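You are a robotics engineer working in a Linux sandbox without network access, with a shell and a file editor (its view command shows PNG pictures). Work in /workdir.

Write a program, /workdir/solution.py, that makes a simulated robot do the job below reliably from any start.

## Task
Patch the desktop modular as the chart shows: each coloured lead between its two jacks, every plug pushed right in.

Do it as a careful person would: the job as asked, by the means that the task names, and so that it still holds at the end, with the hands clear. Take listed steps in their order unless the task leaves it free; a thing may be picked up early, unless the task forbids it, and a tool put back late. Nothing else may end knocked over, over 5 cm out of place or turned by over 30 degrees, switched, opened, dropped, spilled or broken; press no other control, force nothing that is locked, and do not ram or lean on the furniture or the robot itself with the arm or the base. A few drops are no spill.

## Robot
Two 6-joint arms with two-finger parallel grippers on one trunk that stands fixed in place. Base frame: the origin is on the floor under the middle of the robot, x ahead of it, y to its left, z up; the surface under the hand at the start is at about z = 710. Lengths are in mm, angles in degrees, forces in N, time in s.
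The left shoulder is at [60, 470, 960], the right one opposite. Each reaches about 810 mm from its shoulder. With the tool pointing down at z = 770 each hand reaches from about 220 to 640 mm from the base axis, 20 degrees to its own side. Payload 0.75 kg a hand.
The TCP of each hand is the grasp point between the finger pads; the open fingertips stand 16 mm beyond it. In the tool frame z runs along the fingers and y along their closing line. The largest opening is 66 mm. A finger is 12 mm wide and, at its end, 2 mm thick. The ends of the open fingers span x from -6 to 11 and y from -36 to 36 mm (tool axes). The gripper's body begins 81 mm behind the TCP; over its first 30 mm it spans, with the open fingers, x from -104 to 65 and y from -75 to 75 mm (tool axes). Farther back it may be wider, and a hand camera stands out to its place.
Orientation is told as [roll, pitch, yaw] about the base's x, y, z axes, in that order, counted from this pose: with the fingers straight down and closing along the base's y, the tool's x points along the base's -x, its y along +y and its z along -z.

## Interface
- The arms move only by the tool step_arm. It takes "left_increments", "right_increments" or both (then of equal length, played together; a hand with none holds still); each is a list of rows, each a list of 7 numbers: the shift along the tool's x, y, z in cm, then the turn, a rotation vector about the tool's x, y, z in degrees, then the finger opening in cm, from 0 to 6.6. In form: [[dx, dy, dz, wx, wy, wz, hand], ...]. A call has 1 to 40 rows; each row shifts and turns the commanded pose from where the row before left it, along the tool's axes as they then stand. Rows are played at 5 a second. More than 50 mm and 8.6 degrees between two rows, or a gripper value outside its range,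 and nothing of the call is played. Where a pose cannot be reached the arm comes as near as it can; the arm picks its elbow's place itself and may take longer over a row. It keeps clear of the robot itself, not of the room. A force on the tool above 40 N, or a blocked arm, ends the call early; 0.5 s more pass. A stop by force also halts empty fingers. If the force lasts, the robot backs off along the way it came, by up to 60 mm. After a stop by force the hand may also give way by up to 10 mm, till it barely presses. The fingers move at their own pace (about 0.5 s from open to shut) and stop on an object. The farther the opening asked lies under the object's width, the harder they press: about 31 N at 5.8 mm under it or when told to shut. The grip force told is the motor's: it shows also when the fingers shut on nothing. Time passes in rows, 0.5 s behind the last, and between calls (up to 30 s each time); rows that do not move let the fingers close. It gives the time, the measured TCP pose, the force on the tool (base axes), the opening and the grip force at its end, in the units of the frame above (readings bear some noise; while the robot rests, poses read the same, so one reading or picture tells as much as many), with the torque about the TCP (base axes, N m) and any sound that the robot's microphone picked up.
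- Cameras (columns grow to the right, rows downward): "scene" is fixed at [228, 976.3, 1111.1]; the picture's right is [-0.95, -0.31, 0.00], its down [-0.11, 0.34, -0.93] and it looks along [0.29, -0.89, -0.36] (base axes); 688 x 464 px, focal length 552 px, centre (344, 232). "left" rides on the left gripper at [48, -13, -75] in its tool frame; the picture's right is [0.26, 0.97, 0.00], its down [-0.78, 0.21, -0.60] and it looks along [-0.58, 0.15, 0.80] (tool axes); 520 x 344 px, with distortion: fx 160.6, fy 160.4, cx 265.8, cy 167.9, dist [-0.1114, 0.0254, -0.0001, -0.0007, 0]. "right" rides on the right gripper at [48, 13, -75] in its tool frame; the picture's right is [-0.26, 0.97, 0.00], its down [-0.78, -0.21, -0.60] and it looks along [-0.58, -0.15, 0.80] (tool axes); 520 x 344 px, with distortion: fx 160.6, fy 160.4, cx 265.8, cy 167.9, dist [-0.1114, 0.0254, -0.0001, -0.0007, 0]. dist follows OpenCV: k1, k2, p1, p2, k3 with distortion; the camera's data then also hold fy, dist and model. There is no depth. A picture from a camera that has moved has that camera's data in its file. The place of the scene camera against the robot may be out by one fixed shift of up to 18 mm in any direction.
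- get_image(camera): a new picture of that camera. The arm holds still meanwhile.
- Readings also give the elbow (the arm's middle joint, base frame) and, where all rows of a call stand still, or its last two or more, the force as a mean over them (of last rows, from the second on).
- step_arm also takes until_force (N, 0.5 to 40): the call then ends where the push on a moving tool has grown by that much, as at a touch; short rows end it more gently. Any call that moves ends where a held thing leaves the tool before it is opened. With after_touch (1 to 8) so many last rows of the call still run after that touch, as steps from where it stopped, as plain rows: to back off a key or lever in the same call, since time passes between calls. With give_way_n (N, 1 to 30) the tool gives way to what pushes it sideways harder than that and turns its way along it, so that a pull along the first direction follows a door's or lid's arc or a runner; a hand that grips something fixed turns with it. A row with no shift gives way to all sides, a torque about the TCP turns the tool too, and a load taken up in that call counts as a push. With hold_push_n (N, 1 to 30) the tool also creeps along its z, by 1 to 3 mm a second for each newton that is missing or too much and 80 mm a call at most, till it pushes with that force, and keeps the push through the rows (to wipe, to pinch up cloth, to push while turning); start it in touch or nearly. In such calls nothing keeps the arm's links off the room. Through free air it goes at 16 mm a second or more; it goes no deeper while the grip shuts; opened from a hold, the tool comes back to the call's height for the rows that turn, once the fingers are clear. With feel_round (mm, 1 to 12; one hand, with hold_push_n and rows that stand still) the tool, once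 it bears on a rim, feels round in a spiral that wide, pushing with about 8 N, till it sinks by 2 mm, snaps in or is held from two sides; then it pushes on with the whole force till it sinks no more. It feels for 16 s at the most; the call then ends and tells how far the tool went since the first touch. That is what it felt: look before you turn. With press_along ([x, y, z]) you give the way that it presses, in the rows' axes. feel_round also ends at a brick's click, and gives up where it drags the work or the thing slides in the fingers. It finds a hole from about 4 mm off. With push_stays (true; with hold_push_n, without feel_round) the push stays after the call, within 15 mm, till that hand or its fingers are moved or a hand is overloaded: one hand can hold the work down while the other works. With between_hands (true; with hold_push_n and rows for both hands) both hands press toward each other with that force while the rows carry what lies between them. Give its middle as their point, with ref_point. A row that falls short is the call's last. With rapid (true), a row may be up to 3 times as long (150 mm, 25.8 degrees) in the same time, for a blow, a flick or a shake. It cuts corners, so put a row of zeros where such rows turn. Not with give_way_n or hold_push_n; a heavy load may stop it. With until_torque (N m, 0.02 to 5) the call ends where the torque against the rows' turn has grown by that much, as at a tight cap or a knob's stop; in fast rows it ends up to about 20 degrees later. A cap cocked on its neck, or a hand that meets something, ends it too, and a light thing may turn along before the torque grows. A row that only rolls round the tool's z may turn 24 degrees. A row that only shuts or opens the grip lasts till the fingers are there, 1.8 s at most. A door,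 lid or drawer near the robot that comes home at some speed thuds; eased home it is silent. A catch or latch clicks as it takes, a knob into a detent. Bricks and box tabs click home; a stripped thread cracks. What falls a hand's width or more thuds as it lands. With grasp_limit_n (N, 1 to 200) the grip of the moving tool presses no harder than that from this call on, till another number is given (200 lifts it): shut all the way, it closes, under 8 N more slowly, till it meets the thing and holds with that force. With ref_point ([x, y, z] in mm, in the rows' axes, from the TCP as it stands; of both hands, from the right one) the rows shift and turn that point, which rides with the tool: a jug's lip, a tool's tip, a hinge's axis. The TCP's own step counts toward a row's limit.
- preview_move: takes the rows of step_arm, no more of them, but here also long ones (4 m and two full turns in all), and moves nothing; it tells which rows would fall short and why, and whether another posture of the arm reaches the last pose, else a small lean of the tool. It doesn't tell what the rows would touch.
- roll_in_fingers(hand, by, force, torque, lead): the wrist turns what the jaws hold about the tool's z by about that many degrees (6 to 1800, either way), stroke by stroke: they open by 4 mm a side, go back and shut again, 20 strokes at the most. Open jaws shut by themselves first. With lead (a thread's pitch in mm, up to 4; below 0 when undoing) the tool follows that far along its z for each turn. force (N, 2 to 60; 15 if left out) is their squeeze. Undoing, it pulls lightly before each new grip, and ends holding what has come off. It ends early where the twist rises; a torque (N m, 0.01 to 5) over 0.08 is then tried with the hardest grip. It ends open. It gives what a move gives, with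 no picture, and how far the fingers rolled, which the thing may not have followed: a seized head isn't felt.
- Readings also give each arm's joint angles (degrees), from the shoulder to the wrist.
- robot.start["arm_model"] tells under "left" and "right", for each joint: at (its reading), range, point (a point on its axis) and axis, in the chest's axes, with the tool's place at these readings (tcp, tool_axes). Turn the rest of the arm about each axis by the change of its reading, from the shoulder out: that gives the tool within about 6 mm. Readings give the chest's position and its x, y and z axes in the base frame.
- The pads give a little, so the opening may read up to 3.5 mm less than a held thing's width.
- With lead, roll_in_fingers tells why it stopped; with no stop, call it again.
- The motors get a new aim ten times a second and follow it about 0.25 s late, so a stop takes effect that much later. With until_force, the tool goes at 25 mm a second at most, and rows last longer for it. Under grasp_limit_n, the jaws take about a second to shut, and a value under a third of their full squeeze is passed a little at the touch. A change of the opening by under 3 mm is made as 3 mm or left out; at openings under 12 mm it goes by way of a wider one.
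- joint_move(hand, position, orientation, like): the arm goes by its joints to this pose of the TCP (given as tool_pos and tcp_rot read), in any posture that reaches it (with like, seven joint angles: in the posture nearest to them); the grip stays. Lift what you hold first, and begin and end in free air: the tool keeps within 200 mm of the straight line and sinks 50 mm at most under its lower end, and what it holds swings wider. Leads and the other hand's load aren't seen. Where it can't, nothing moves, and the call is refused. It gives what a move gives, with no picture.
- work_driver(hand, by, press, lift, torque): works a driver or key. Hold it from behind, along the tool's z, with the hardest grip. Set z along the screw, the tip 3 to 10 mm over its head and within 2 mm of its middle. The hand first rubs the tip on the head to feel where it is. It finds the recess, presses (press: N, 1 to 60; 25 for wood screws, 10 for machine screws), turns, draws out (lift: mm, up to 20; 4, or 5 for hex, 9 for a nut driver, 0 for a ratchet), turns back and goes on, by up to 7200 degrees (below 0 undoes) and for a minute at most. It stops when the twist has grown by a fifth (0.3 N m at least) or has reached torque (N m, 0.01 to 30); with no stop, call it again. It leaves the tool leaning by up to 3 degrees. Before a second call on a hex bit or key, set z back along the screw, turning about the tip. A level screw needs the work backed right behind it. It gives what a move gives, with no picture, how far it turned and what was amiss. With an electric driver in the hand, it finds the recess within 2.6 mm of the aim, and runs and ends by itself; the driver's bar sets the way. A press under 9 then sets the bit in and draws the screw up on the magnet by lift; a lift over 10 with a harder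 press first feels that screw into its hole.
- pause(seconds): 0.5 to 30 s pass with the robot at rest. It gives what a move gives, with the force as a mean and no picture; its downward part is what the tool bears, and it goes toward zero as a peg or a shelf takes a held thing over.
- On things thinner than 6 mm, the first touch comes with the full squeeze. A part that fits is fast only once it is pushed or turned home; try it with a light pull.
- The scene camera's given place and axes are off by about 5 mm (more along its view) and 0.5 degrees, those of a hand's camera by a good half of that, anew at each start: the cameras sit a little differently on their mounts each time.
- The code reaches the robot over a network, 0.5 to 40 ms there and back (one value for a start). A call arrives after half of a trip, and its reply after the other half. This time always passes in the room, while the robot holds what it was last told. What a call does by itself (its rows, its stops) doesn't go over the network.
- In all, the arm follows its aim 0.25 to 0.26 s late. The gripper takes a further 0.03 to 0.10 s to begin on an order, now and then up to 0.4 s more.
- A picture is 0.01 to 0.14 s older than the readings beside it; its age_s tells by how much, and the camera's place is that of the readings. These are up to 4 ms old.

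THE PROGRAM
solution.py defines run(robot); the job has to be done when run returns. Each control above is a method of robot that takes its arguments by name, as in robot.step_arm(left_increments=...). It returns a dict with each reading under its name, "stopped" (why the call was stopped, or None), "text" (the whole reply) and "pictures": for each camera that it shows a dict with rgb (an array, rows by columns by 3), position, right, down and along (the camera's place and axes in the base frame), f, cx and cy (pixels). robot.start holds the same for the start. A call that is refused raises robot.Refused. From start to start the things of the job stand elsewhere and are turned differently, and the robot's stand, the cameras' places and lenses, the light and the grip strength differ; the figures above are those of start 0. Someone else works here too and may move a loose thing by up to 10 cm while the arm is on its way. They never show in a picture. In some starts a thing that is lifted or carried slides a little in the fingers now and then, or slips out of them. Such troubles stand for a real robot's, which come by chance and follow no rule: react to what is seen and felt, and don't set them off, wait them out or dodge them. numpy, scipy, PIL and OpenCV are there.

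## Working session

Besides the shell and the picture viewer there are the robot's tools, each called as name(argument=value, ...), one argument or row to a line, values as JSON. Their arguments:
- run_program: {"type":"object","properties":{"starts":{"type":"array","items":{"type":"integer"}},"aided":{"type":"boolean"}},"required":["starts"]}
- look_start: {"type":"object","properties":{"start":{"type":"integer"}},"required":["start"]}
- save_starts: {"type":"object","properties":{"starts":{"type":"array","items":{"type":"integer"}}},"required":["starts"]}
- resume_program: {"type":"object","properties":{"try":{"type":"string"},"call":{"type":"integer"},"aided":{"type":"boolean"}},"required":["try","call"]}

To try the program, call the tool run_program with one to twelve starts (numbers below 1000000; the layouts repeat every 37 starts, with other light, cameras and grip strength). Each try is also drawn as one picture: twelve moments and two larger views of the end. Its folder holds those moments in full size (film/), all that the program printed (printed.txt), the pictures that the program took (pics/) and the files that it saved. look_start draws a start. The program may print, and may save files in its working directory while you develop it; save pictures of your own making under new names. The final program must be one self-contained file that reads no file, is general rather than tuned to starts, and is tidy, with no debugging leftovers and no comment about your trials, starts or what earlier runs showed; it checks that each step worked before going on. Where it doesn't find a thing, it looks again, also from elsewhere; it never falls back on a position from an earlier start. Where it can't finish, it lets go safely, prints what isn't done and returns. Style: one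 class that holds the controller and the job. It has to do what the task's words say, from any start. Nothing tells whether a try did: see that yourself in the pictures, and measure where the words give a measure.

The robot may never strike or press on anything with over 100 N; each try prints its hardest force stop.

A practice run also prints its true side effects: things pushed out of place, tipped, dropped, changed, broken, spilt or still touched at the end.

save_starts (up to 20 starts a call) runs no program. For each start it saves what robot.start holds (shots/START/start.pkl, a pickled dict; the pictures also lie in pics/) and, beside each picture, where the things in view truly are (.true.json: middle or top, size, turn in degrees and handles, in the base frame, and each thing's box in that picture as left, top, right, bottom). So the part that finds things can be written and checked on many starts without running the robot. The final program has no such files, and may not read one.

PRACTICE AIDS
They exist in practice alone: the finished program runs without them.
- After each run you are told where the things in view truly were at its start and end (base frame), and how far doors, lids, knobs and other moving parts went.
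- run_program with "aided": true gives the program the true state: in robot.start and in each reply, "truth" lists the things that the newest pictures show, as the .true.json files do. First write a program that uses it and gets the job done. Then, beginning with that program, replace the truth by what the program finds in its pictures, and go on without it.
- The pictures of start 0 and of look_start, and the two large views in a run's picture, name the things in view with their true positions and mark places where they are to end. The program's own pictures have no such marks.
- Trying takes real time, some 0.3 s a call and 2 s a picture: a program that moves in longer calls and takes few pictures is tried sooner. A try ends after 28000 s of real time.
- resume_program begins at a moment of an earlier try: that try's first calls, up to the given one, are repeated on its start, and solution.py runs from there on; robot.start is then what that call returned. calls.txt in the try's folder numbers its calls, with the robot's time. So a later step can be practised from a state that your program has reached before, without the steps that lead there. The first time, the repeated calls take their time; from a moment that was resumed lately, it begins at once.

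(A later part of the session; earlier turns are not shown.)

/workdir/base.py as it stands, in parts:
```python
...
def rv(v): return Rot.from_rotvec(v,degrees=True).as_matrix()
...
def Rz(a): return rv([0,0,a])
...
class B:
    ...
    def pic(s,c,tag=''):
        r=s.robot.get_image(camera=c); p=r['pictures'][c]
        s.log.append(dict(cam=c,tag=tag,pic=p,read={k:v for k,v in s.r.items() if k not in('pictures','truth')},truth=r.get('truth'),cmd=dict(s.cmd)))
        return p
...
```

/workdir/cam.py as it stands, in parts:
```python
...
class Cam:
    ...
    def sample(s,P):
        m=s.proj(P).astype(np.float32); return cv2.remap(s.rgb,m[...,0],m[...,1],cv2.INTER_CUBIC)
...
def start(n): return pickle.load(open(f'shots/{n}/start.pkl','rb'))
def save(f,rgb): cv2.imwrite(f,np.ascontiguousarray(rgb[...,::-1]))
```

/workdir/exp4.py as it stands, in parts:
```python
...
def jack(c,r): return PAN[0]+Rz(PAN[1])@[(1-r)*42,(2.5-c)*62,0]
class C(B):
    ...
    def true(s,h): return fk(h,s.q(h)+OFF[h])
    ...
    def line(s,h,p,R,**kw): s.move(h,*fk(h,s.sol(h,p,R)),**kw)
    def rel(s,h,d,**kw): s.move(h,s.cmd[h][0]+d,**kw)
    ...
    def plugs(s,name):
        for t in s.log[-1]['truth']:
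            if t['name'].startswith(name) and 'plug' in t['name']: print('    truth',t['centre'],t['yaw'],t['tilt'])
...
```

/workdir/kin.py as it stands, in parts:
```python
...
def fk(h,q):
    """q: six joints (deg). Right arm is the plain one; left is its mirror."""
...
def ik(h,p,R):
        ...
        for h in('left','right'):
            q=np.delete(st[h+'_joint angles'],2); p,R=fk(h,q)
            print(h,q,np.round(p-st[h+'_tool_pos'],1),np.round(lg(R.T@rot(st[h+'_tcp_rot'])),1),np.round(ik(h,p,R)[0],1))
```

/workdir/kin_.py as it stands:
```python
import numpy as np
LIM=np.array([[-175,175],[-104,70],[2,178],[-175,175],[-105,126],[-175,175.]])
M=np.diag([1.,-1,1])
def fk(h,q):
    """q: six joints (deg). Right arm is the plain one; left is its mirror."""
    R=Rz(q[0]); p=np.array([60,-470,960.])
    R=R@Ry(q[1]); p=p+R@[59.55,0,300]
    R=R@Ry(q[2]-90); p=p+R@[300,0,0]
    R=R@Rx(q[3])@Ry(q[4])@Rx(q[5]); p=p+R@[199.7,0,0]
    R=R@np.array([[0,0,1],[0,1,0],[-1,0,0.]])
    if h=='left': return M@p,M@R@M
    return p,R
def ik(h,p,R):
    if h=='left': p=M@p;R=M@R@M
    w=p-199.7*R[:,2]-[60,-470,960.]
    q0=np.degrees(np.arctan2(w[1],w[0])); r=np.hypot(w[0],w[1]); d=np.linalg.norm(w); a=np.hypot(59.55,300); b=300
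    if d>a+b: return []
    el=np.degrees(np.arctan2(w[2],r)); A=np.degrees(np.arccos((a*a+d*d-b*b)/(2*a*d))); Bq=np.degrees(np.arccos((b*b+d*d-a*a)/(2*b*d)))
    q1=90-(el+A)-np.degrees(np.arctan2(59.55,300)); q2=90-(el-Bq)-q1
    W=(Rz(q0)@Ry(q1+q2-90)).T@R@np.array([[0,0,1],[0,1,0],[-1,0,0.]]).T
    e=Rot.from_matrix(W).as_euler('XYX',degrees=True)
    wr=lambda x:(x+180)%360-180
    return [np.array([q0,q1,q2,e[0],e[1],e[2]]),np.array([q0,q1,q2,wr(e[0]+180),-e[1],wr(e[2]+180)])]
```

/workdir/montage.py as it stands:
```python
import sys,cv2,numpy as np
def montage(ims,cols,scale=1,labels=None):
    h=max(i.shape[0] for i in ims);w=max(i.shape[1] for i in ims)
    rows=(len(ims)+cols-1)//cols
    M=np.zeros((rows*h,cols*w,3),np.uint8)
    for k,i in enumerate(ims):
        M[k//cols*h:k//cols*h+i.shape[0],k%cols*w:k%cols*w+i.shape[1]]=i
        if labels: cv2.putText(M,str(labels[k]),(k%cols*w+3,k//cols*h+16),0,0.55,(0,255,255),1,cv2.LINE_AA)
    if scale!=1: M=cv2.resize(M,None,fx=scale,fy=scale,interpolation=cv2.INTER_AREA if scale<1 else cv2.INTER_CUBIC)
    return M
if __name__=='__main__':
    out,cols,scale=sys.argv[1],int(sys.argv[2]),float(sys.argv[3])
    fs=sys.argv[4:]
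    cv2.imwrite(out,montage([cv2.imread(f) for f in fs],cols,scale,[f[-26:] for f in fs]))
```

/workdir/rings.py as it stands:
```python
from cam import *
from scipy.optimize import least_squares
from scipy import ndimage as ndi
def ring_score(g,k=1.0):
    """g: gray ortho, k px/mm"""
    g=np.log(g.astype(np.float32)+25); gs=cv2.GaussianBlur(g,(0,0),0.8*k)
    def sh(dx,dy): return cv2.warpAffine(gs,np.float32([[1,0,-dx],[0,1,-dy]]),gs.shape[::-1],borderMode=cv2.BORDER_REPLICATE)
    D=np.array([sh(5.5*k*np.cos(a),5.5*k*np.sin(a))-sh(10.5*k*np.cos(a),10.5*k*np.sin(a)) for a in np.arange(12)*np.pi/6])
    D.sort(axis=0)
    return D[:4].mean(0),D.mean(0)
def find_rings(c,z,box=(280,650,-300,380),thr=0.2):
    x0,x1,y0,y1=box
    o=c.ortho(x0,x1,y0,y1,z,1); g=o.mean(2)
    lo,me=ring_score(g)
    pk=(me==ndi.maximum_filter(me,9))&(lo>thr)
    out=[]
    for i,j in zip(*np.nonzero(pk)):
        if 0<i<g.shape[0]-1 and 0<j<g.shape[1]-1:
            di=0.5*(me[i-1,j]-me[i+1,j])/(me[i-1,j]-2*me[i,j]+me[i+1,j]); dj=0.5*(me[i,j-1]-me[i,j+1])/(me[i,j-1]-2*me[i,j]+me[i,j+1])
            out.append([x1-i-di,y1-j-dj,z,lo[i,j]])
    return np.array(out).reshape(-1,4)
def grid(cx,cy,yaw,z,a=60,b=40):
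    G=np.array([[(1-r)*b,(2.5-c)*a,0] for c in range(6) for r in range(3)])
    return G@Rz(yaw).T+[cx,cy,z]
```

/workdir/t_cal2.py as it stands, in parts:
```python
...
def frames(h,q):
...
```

```bash
cd /workdir; head -24 runs/007_start10/printed.txt | cut -c1-220; python3 montage.py v/a.png 4 1 $(ls runs/007_start10/pics/*_{left,right}.png | grep -v 000_ | sort);  python3 montage.py v/b.png 3 1 $(ls runs/007_start10/pics/*_scene.png | grep -v 000_)
```

```text
    truth [569.0, 324.0, 717.0] -90.0 90
    truth [568.0, 289.0, 717.0] -90.0 90
  settle [ 7.8 -2.3  7.2] [-0.2 -1.3  0. ] [-5.2, 1.7, 6.3]
  settle [ 1.2 -0.9  2.8] [-0.1 -0.4  0.2] [-5.3, 1.1, 2.9]
  settle [-3.  -0.5 -1.3] [ 0.   0.7 -0.4] [0.9, -0.3, 0.7]
  settle [-2.2  0.6 -0.1] [0.  0.3 0. ] [0.5, -1.5, 0.1]
down 11.6 None [550.2, 331.0, 731.6] [-1.0, -51.0, 2.7] F [-5.7, 3.2, 6.7] [-0.08, 0.24, 0.0] 29.9 0.1 [23.1, 43.9, 0.0, 113.9, 37.8, -31.7, -16.6] cmd [557.1 327.1 737.9]
[-1.   0.2  2.4]
shut 13.5 None [551.0, 330.3, 731.5] [-1.3, -51.1, 3.0] F [-3.4, 0.1, 4.7] [-0.1, 0.25, 0.02] 12.4 32.7 [23.1, 44.0, 0.0, 113.7, 37.7, -31.7, -16.4] cmd [557.1 327.1 737.9]
    truth [569.0, 322.0, 717.0] -91.0 90
    truth [568.0, 289.0, 717.0] -90.0 90
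in hand [-64.2   0.2  76.7] [-30.9   0.6  55.3]
    truth [571.0, 322.0, 748.0] -91.0 90
    truth [568.0, 289.0, 717.0] -90.0 90
[570.5 326.7 748.4]
[ 25.1  21.  123.2  64.3 -22.7 -44. ] [ 42.9  16.9 112.5 144.6 -15.1  46.6]
  settle [-0.5 -1.2  1.1] [-0.  -0.1 -0.1] [0.8, -1.3, 1.9]
  settle [ 0.1 -0.6  1.3] [-0.  -0.3 -0.2] [0.0, 0.5, 1.2]
  settle [ 0.2 -0.3  1.1] [-0.  -0.1  0.1] [1.5, 0.0, 1.3]
  settle [ 1.4 -0.   1.9] [-0.2 -0.2  0.2] [0.1, 0.4, 0.9]
    truth [458.0, 141.0, 799.0] 53.0 1
    truth [575.0, 265.0, 717.0] 90.0 90
jack [455.2 144.6 743.8] expected centre [455.2 144.6 795.8]
push [-0.8 -0.   7. ] [-1.2, 0.3, 2.7] 12.4 None []
```

View /workdir/v/a.png

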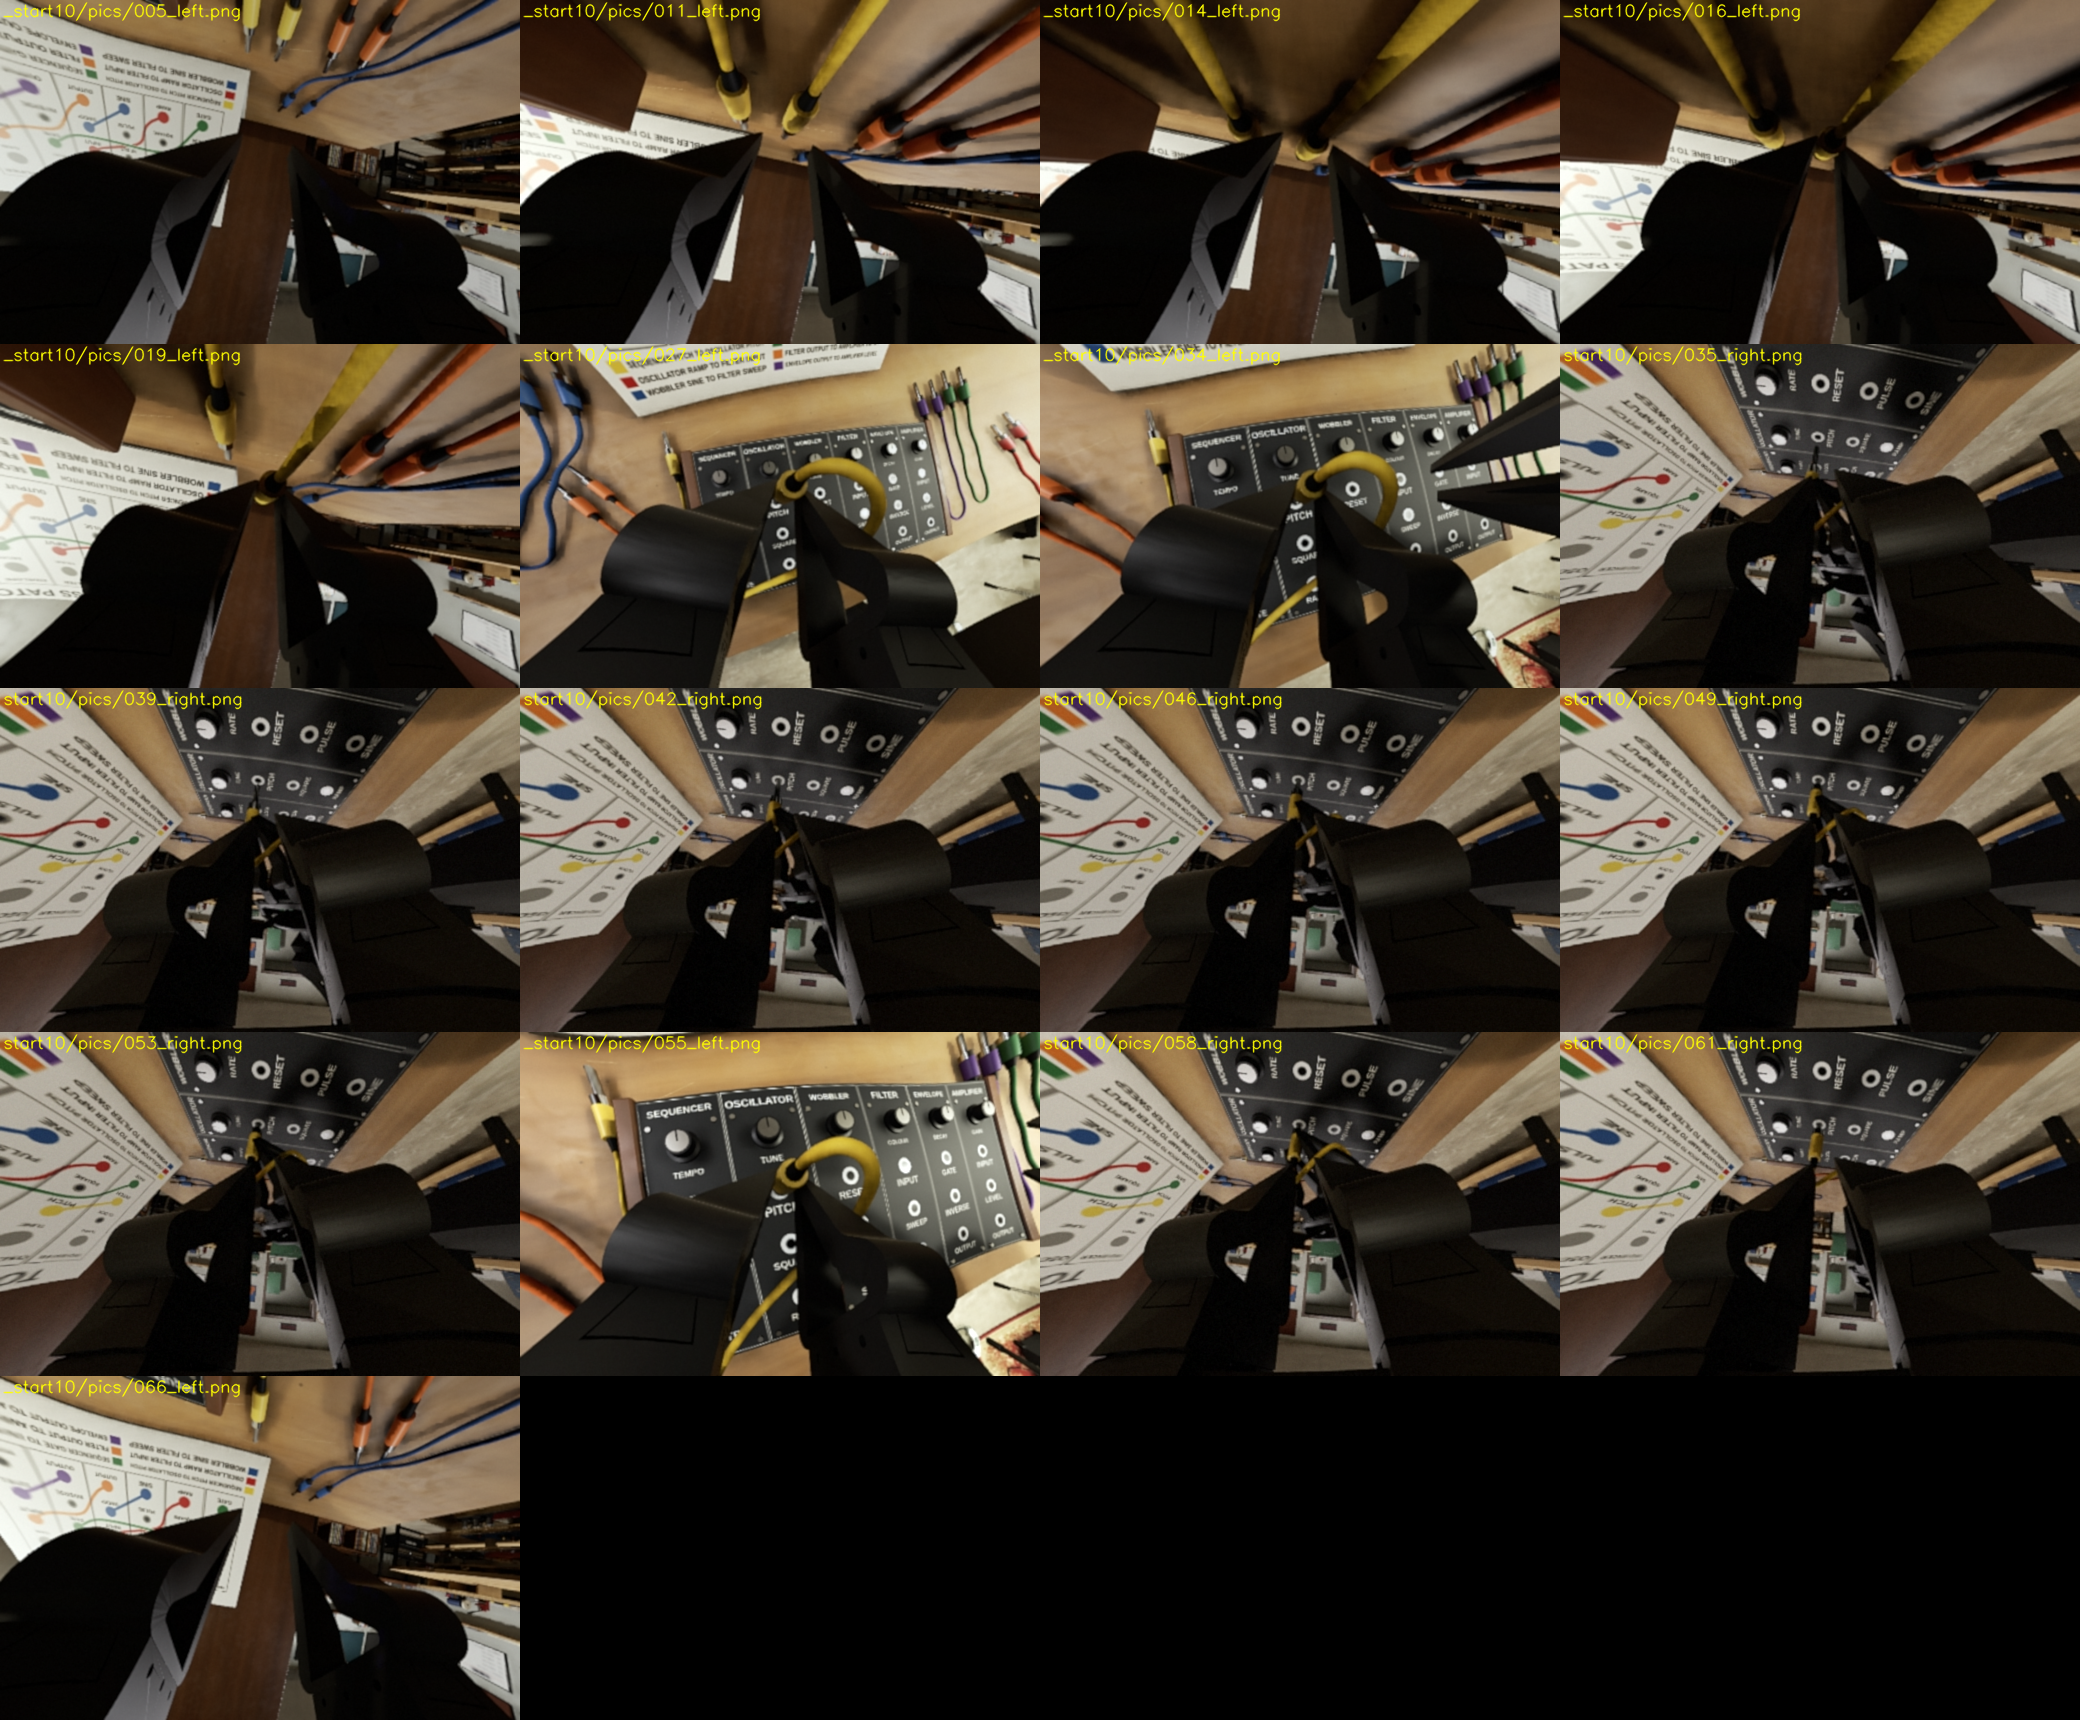

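View /workdir/v/b.png

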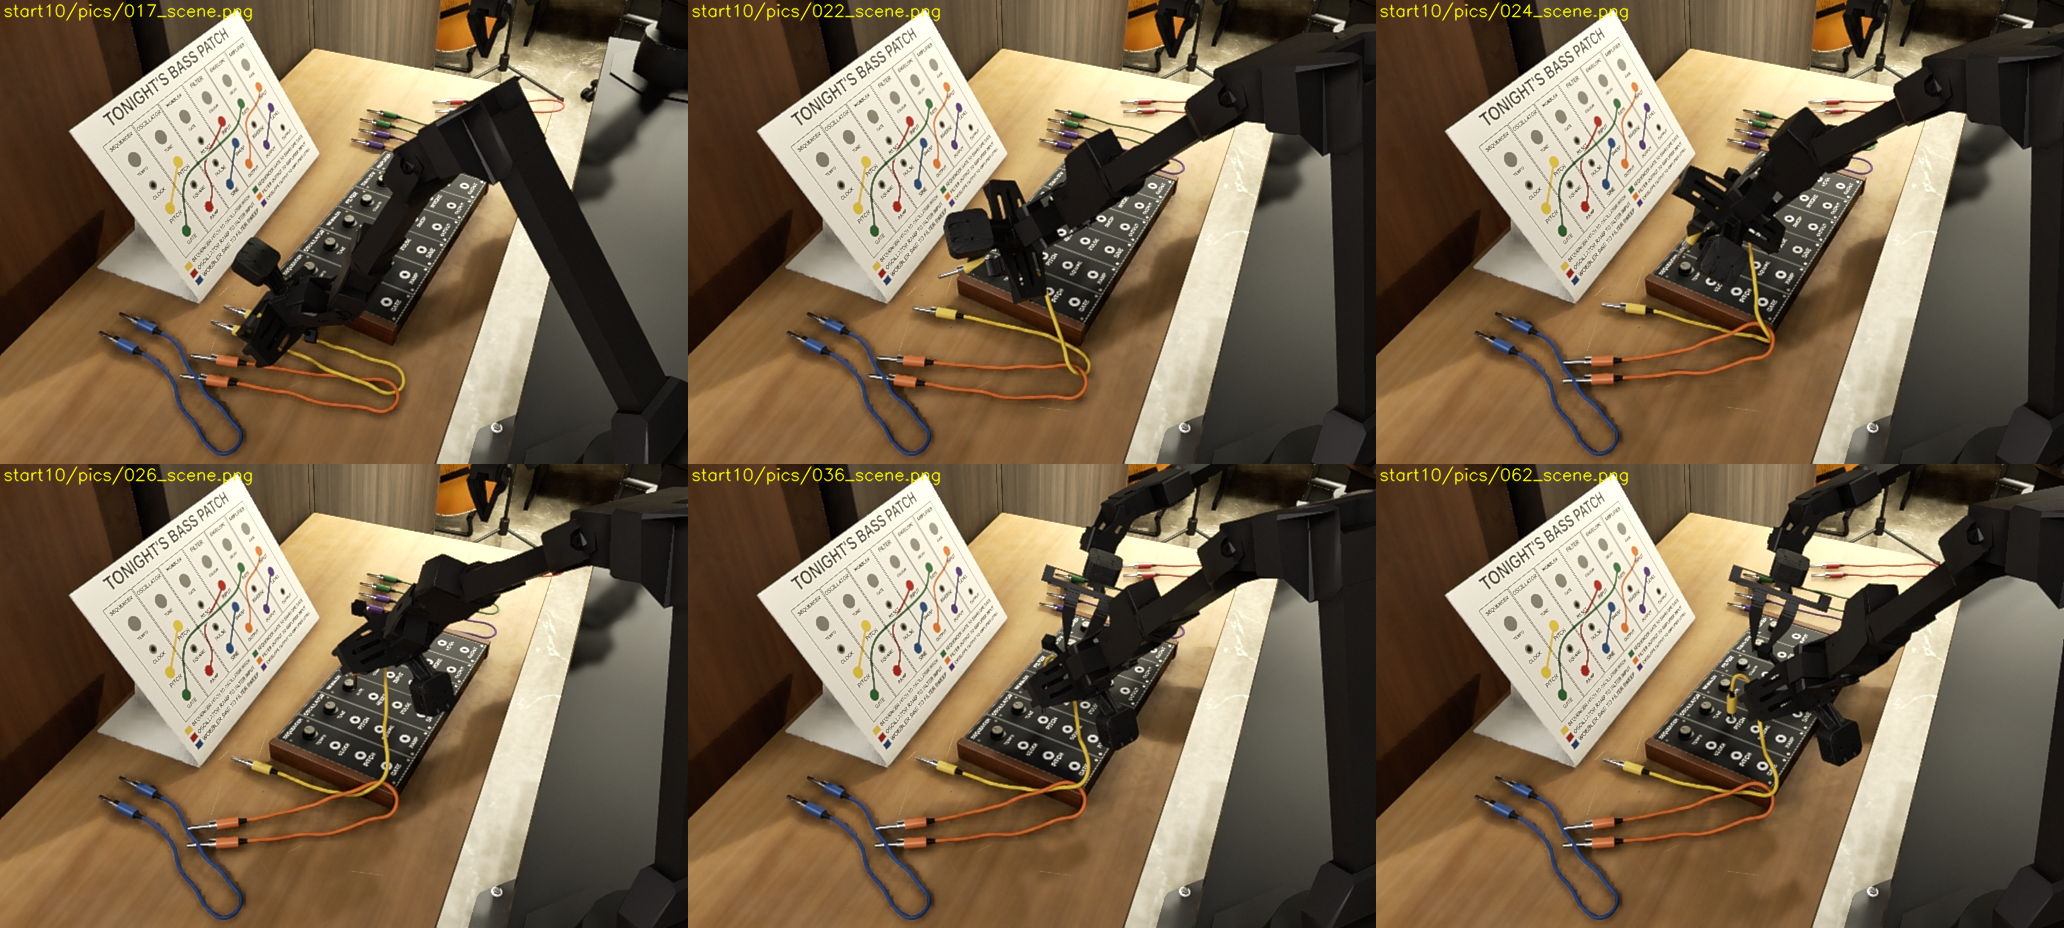

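```bash
cd /workdir; cat > dev10.py <<'E'
from cam import *
from kin import *
from montage import montage
np.set_printoptions(suppress=True,linewidth=200,precision=2)
CAL={'left':np.array([.09,-.16,.43,-1.64,1.12,-.36,.11,.94,5.55,.01,.2,.01]),'right':np.array([1.04,-.15,.28,-1.54,-1.01,-1.7,-3.4,-.38,-1,.04,-.11,-.05])}
def mount(h):
    sg=1 if h=='left' else -1
    al=np.array([-0.5773,0.1529*sg,0.8021]); r=np.array([0.256*sg,0.9667,0]); R=np.array([r,np.cross(al,r),al]).T; u,_,v=np.linalg.svd(R)
    return np.array([48.1,-12.75*sg,-74.4]),u@v
def tcam(l):
    c=Cam(l['pic']); h=l['cam']
    if h=='scene': return c
    mp,mR=mount(h); R=c.R@mR.T; q0=np.delete(l['read'][h+'_joint angles'],2)
    q=min(ik(h,c.p-R@mp,R),key=lambda q:np.abs(q-q0).max()); u=CAL[h]
    p,R=fk(h,q+u[:6]); c.p=p+R@(mp+u[6:9]); c.R=R@rv(u[9:])@mR; c.tool=(p,R); return c
def side(c,o,ax,s0,s1,w,k=8):
    v=o-c.p; u=np.cross(v,ax); u/=np.linalg.norm(u)
    A,S=np.meshgrid(np.arange(-w,w,1/k),np.arange(s1,s0,-1/k))
    im=c.sample(o+A[...,None]*u+S[...,None]*np.array(ax)); im=(255*(im/255.)**0.6).astype(np.uint8)
    for z in range(s0,s1,10): cv2.line(im,(0,(s1-z)*k),(10,(s1-z)*k),(0,255,0),1); cv2.putText(im,str(z),(12,(s1-z)*k+4),0,0.4,(0,255,0))
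    return im
E
python3 - <<'E'
from dev10 import *
L=pickle.load(open('runs/007_start10/log.pkl','rb'))
J=np.array([455.2,144.6,743.8])
ims=[side(tcam(l),J,[0,0,1],-10,80,20) for l in L if l['cam']=='right']
ims=ims[:1]+ims[2:5]+ims[-1:]
L2=pickle.load(open('runs/004_start10/log.pkl','rb'))
ims.append(side(tcam(L2[5]),np.array([569,327,717.]),[1,0,0],-45,45,20))
ims.append(side(tcam(L[0]),np.array([569,327,717.]),[1,0,0],-45,45,20))
c=Cam(start(0)['pictures']['scene'])
ims.append(side(c,np.array([608,513,717.]),Rz(-24)@[1,0,0],-50,40,20))
save('v/a.png',montage(ims,8,0.75))
E
```

```text
(no output)
```

View /workdir/v/a.png

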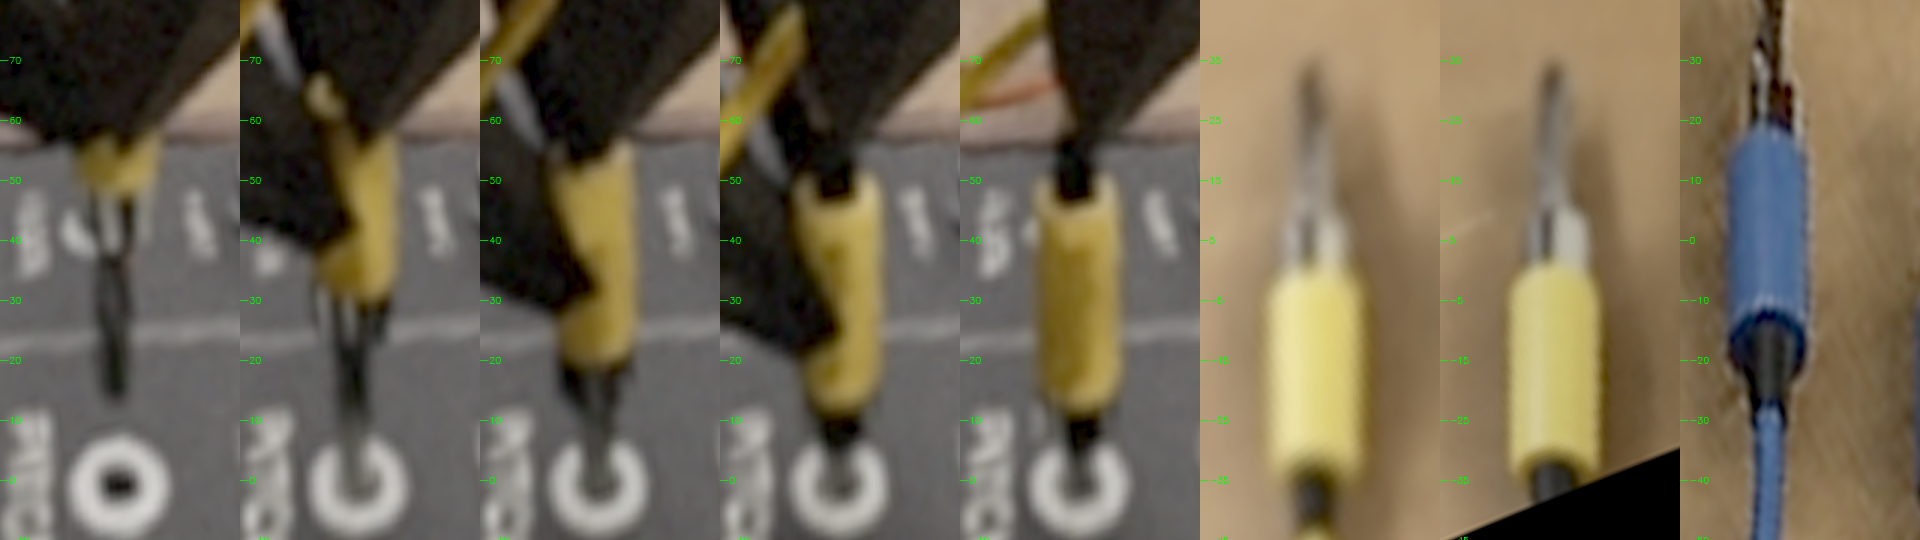

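```bash
cd /workdir
sed -n 30,42p runs/007_start10/calls.txt; sed '/^def run/,$d' exp4.py > common.py
cat > exp5.py <<'E'
def extra(r): return {k:v for k,v in r.items() if not k.startswith(('left_','right_','chest','text','truth','pictures','time','left joints'))}
def run(robot):
    b=C(robot); h='left'; b.grip={'left':0,'right':14}; J=jack(1,0)
    dt=np.array([-64.2,0.2,76.7])/100; tip=np.array([-30.9,0.6,55.3])
    def rep(t):
        pt,Rt=b.true(h); print(t,b.r['time_s'],pt+Rt@tip-J,b.r[h+'_ft_force'],b.r[h+'_ft_torque'],b.r[h+'_opening'],extra(b.r)); b.pic('right','push'); b.plugs('yellow')
    rep('start')
    b.rel(h,[0,0,-10],step=5,still=1); rep('down')
    b.r=robot.step_arm(left_increments=[[0,0,0,0,0,0,0]]*10,hold_push_n=20,feel_round=3,press_along=list(dt)); rep('feel20')
    b.r=robot.step_arm(left_increments=[[0,0,0,0,0,0,0]]*10,hold_push_n=30,feel_round=1,press_along=list(dt)); rep('feel30')
    b.r=robot.step_arm(left_increments=[[0,0,0,0,0,0,0]]*10,hold_push_n=30,press_along=list(dt)); rep('hold30')
    b.r=robot.step_arm(left_increments=[[0,0,0,0,0,0,0]]*10,hold_push_n=30,give_way_n=2,press_along=list(dt)); rep('hold30 give')
    b.save()
E
cat base.py kin_.py common.py exp5.py > solution.py
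```

```text
30 28.2 s joint_move
31 28.2 s get_image
32 28.2 s get_image
33 28.2 s get_image
34 29.3 s step_arm
35 30.4 s step_arm
36 30.4 s get_image
37 31.6 s step_arm
38 32.7 s step_arm
39 32.7 s get_image
40 33.8 s step_arm
41 34.9 s step_arm
42 34.9 s get_image
```

resume_program(
  try="007_start10",
  call=32,
  aided=true,
)

```text
start 10: the program ran to its end; ended at 53 s after 11 calls; force stops 2, the hardest at 40 N; side effects: ms yellow lead a is still touched; ms yellow lead is still touched; picture: runs/008_start10/film.png
truly, at the start (base frame, mm): blue patch lead middle [569.0, 433.0, 716.0]; blue patch plug middle [705.0, 404.0, 717.0], turned -95.0 degrees; blue patch plug middle [701.0, 364.0, 717.0], turned -95.0 degrees; orange patch lead middle [418.0, 360.0, 714.0]; orange patch plug middle [559.0, 409.0, 717.0], turned -77.0 degrees; orange patch plug middle [564.0, 375.0, 717.0], turned -77.0 degrees; yellow patch lead middle [421.0, 311.0, 714.0]; yellow patch plug middle [569.0, 324.0, 717.0], turned -90.0 degrees; yellow patch plug middle [568.0, 289.0, 717.0], turned -90.0 degrees; purple patch lead middle [416.0, -212.0, 713.0]; purple patch plug middle [563.0, -193.0, 717.0], turned -90.0 degrees; purple patch plug middle [563.0, -233.0, 717.0], turned -90.0 degrees; green patch lead middle [429.0, -291.0, 713.0]; green patch plug middle [576.0, -271.0, 717.0], turned -90.0 degrees; green patch plug middle [575.0, -311.0, 717.0], turned -90.0 degrees; red patch lead middle [320.0, -460.0, 713.0]
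truly, at the end (base frame, mm): blue patch lead middle [569.0, 433.0, 716.0]; blue patch plug middle [705.0, 404.0, 717.0], turned -95.0 degrees; blue patch plug middle [701.0, 364.0, 717.0], turned -96.0 degrees; orange patch lead middle [434.0, 312.0, 726.0]; orange patch plug middle [549.0, 404.0, 717.0], turned -62.0 degrees; orange patch plug middle [564.0, 377.0, 717.0], turned -57.0 degrees; yellow patch lead middle [422.0, 212.0, 762.0]; yellow patch plug middle [459.0, 141.0, 761.0], turned 39.0 degrees; yellow patch plug middle [576.0, 264.0, 717.0], turned 90.0 degrees; purple patch lead middle [416.0, -212.0, 713.0]; purple patch plug middle [563.0, -193.0, 717.0], turned -90.0 degrees; purple patch plug middle [563.0, -233.0, 717.0], turned -90.0 degrees; green patch lead middle [429.0, -291.0, 713.0]; green patch plug middle [576.0, -271.0, 717.0], turned -90.0 degrees; green patch plug middle [575.0, -311.0, 717.0], turned -90.0 degrees; red patch lead middle [320.0, -460.0, 713.0]
4.7, -308.9, 233.3], [290.3, -146.4, 248.5], [348.1, -65.2, 256.1], [347.0, -66.6, 151.3]], 'axis': [[0.0, 0.0, 1.0], [-0.8147, 0.5799, 0.0], [0.0, 0.0, 0.0], [-0.8147, 0.5799, 0.0], [0.5782, 0.8124, 0.0758], [-0.8147, 0.5798, 0.0009], [-0.0109, -0.0138, -0.9998]], 'slides': [False, False, False, False, False, False, False], 'tcp': [346.0, -67.9, 56.3], 'tool_axes': [[-0.9999, -0.0033, 0.0101], [-0.0035, 0.9999, -0.0138], [-0.0101, -0.0138, -0.9999]]}}}
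    truth [458.0, 141.0, 799.0] 53.0 1
    truth [575.0, 265.0, 717.0] 90.0 90
down 29.3 [-1.2 -0.3  2.9] [0.2, 0.4, 3.2] [0.04, -0.01, 0.11] 12.4 {'stopped': None}
    truth [458.0, 141.0, 791.0] 53.0 1
    truth [575.0, 265.0, 717.0] 90.0 90
feel20 33.3 [  1.6  -1.2 -25. ] [-2.6, 1.8, 2.0] [-0.14, -0.23, -0.07] 12.2 {'stopped': 'stopped in row 10 (left hand): it sank and bears again, or is held from two sides; the commanded pose is now the measured one', 'the left tool went since the first touch': [2.4, -1.0, -6.3], 'stopped in row 10 (left hand)': 'it sank and bears again, or is held from two sides; the commanded pose is now the measured one'}
    truth [459.0, 141.0, 764.0] 48.0 1
    truth [576.0, 264.0, 717.0] 90.0 90
feel30 50.4 [  3.4  -2.3 -28.2] [-4.4, 3.3, 13.1] [0.03, -0.1, 0.17] 11.7 {'stopped': None, 'the left tool went since the first touch': [0.2, 0.0, -3.3]}
    truth [459.0, 141.0, 762.0] 38.0 1
    truth [576.0, 264.0, 717.0] 90.0 90
hold30 51.7 [  4.9  -3.1 -30.7] [-1.8, 1.0, 0.3] [-0.06, -0.38, -0.03] 11.7 {'stopped': 'stopped in row 4 (left hand): the force on the tool passed its limit at 40 N (the readings are from after the stop); the commanded pose is now the measured one', 'stops so far': '1, the hardest at 40 N', 'stopped in row 4 (left hand)': 'the force on the tool passed its limit at 40 N (the readings are from after the stop); the commanded pose is now the measured one'}
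    truth [459.0, 141.0, 761.0] 39.0 1
    truth [576.0, 264.0, 717.0] 90.0 90
hold30 give 53.1 [  7.5  -4.8 -32.4] [-3.7, 3.3, 2.3] [0.0, -0.32, 0.0] 11.7 {'stopped': 'stopped in row 5 (left hand): the force on the tool passed its limit at 40 N (the readings are from after the stop); the commanded pose is now the measured one', 'stops so far': '2, the hardest at 40 N', 'stopped in row 5 (left hand)': 'the force on the tool passed its limit at 40 N (the readings are from after the stop); the commanded pose is now the measured one'}
    truth [459.0, 141.0, 761.0] 39.0 1
    truth [576.0, 264.0, 717.0] 90.0 90
```

```bash
cd /workdir; sed -i "s/'left joints'))/'left joints','arm_model'))/" exp5.py; python3 - <<'E'
from dev10 import *
L=pickle.load(open('runs/008_start10/log.pkl','rb'))
J=np.array([455.2,144.6,743.8])
ims=[side(tcam(l),J,[0,0,1],-10,80,20) for l in L if l['cam']=='right']
save('v/a.png',montage(ims,8,0.9))
E
```

```text
(no output)
```

View /workdir/v/a.png

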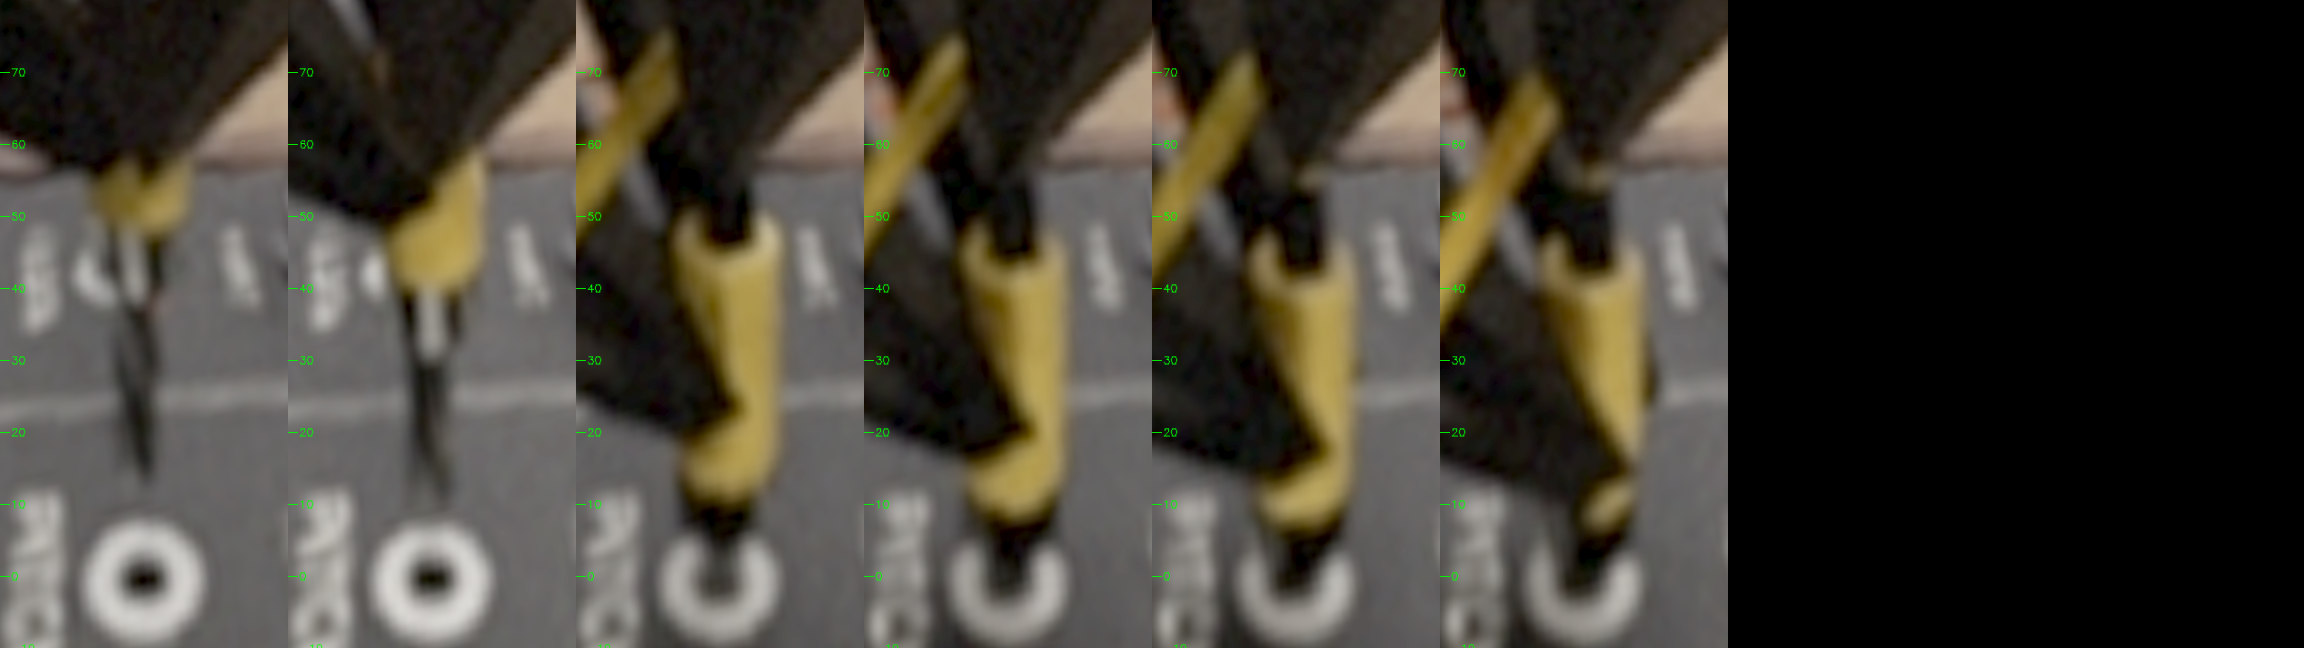

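```bash
cd /workdir; cat > t_stiff.py <<'E'
from t_cal2 import *
for run in('006_start10','006_start47'):
    L=pickle.load(open(f'runs/{run}/log.pkl','rb'))
    for h in('left','right'):
        X=[];T=[];Gv=[];Q=[]
        for l in L:
            if l['cam']!=h or l['read']['stopped']: continue
            q=np.delete(l['read'][h+'_joint angles'],2); P,A,tau=frames(h,q); p=np.array(l['read'][h+'_tool_pos'])
            F=np.array(l['read'][h+'_mean force']); Tq=np.array(l['read'][h+'_ft_torque'])
            if np.abs(q-l['q']).max()>5: continue
            T.append(np.cross(A,p-P)@F/1000+A@Tq); X.append(q-l['q']); Gv.append(tau)
        X=np.array(X);T=np.array(T);Gv=np.array(Gv)
        print(run,h)
        for j in range(6):
            A=np.c_[T[:,j],Gv[:,j]]; v=np.linalg.lstsq(A,X[:,j],rcond=None)[0]
            print('  j',j,'deg per Nm %.3f'%v[0],'per grav %.3f'%v[1],'res %.3f'%(X[:,j]-A@v).std(),'tau range',T[:,j].min().round(2),T[:,j].max().round(2),'dq',X[:,j].min().round(2),X[:,j].max().round(2))
E
python3 t_stiff.py
```

```text
006_start10 left
  j 0 deg per Nm 0.008 per grav 0.000 res 0.084 tau range -1.09 2.52 dq -0.19 0.23
  j 1 deg per Nm 0.142 per grav 0.123 res 0.705 tau range -2.16 2.82 dq 0.09 2.27
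  j 2 deg per Nm 0.130 per grav 0.143 res 0.267 tau range -4.41 4.62 dq -0.17 1.69
  j 3 deg per Nm 0.655 per grav 1.285 res 0.314 tau range -0.34 0.33 dq -0.51 1.72
  j 4 deg per Nm -0.019 per grav 0.461 res 0.294 tau range -4.39 3.7 dq -0.85 0.84
  j 5 deg per Nm 2.388 per grav 2.876 res 0.345 tau range -0.1 0.13 dq -1.71 0.47
006_start10 right
  j 0 deg per Nm 0.031 per grav 0.000 res 0.084 tau range -1.24 2.71 dq -0.26 0.16
  j 1 deg per Nm 0.374 per grav 0.121 res 0.566 tau range -1.99 2.79 dq 0.13 2.42
  j 2 deg per Nm 0.090 per grav 0.118 res 0.303 tau range -3.67 3.44 dq -0.94 1.05
  j 3 deg per Nm 0.394 per grav 0.976 res 0.288 tau range -0.27 0.38 dq -0.86 1.13
  j 4 deg per Nm 0.042 per grav 0.401 res 0.260 tau range -3.63 2.91 dq -0.5 0.96
  j 5 deg per Nm 2.049 per grav 1.813 res 0.334 tau range -0.1 0.1 dq -0.87 1.09
006_start47 left
  j 0 deg per Nm 0.003 per grav 0.000 res 0.098 tau range -1.15 2.64 dq -0.18 0.16
  j 1 deg per Nm 0.186 per grav 0.139 res 0.721 tau range -2.0 2.6 dq 0.08 2.44
  j 2 deg per Nm 0.135 per grav 0.114 res 0.252 tau range -3.89 4.45 dq -0.33 1.69
  j 3 deg per Nm -0.021 per grav 1.279 res 0.231 tau range -0.38 0.39 dq -0.88 0.67
  j 4 deg per Nm -0.003 per grav 0.879 res 0.245 tau range -4.36 4.2 dq -0.75 0.64
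  j 5 deg per Nm 0.730 per grav 3.416 res 0.274 tau range -0.11 0.11 dq -0.61 0.79
006_start47 right
  j 0 deg per Nm 0.037 per grav 0.000 res 0.092 tau range -1.18 3.03 dq -0.18 0.16
  j 1 deg per Nm 0.356 per grav 0.120 res 0.589 tau range -1.99 2.75 dq 0.13 2.48
  j 2 deg per Nm 0.080 per grav 0.118 res 0.211 tau range -3.64 3.88 dq -0.08 0.88
  j 3 deg per Nm -0.109 per grav 0.771 res 0.298 tau range -0.22 0.31 dq -0.98 0.64
  j 4 deg per Nm 0.033 per grav 0.389 res 0.185 tau range -4.01 3.34 dq -0.5 0.59
  j 5 deg per Nm 2.349 per grav 4.125 res 0.313 tau range -0.09 0.09 dq -0.78 0.93
```

```bash
cd /workdir; cat > exp6.py <<'E'
def extra(r): return {k:v for k,v in r.items() if not k.startswith(('left_','right_','chest','text','truth','pictures','time','left joints','arm_model')) and v}
def run(robot):
    b=C(robot); h='left'; b.grip={'left':0,'right':14}; J=jack(1,0)
    dt=np.array([-64.2,0.2,76.7])/100; tip=np.array([-30.9,0.6,55.3])
    c0=b.cmd[h][0].copy()
    def rep(t,pic=True):
        pt,Rt=b.true(h); z=''
        if pic:
            b.pic('right','push'); z=[(t['centre'],t['tilt']) for t in b.log[-1]['truth'] if t['name']=='yellow patch plug' and t['centre'][2]>740]
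        print(t,'cmd',b.cmd[h][0]-c0,'tip',pt+Rt@tip-J,'ax',Rt@dt*57.3,'F',b.r[h+'_ft_force'],b.r[h+'_opening'],extra(b.r),z)
    b.rel(h,[0,0,-30],step=5,still=1); rep('down')
    for i in range(30):
        F=np.array(b.r[h+'_ft_force'])
        b.rel(h,[F[0]*0.15,F[1]*0.15,-1.5],step=5,still=1); rep(i,i%2)
        if b.r['stopped']: break
    b.save()
E
cat base.py kin_.py common.py exp6.py > solution.py
```

```text
(no output)
```

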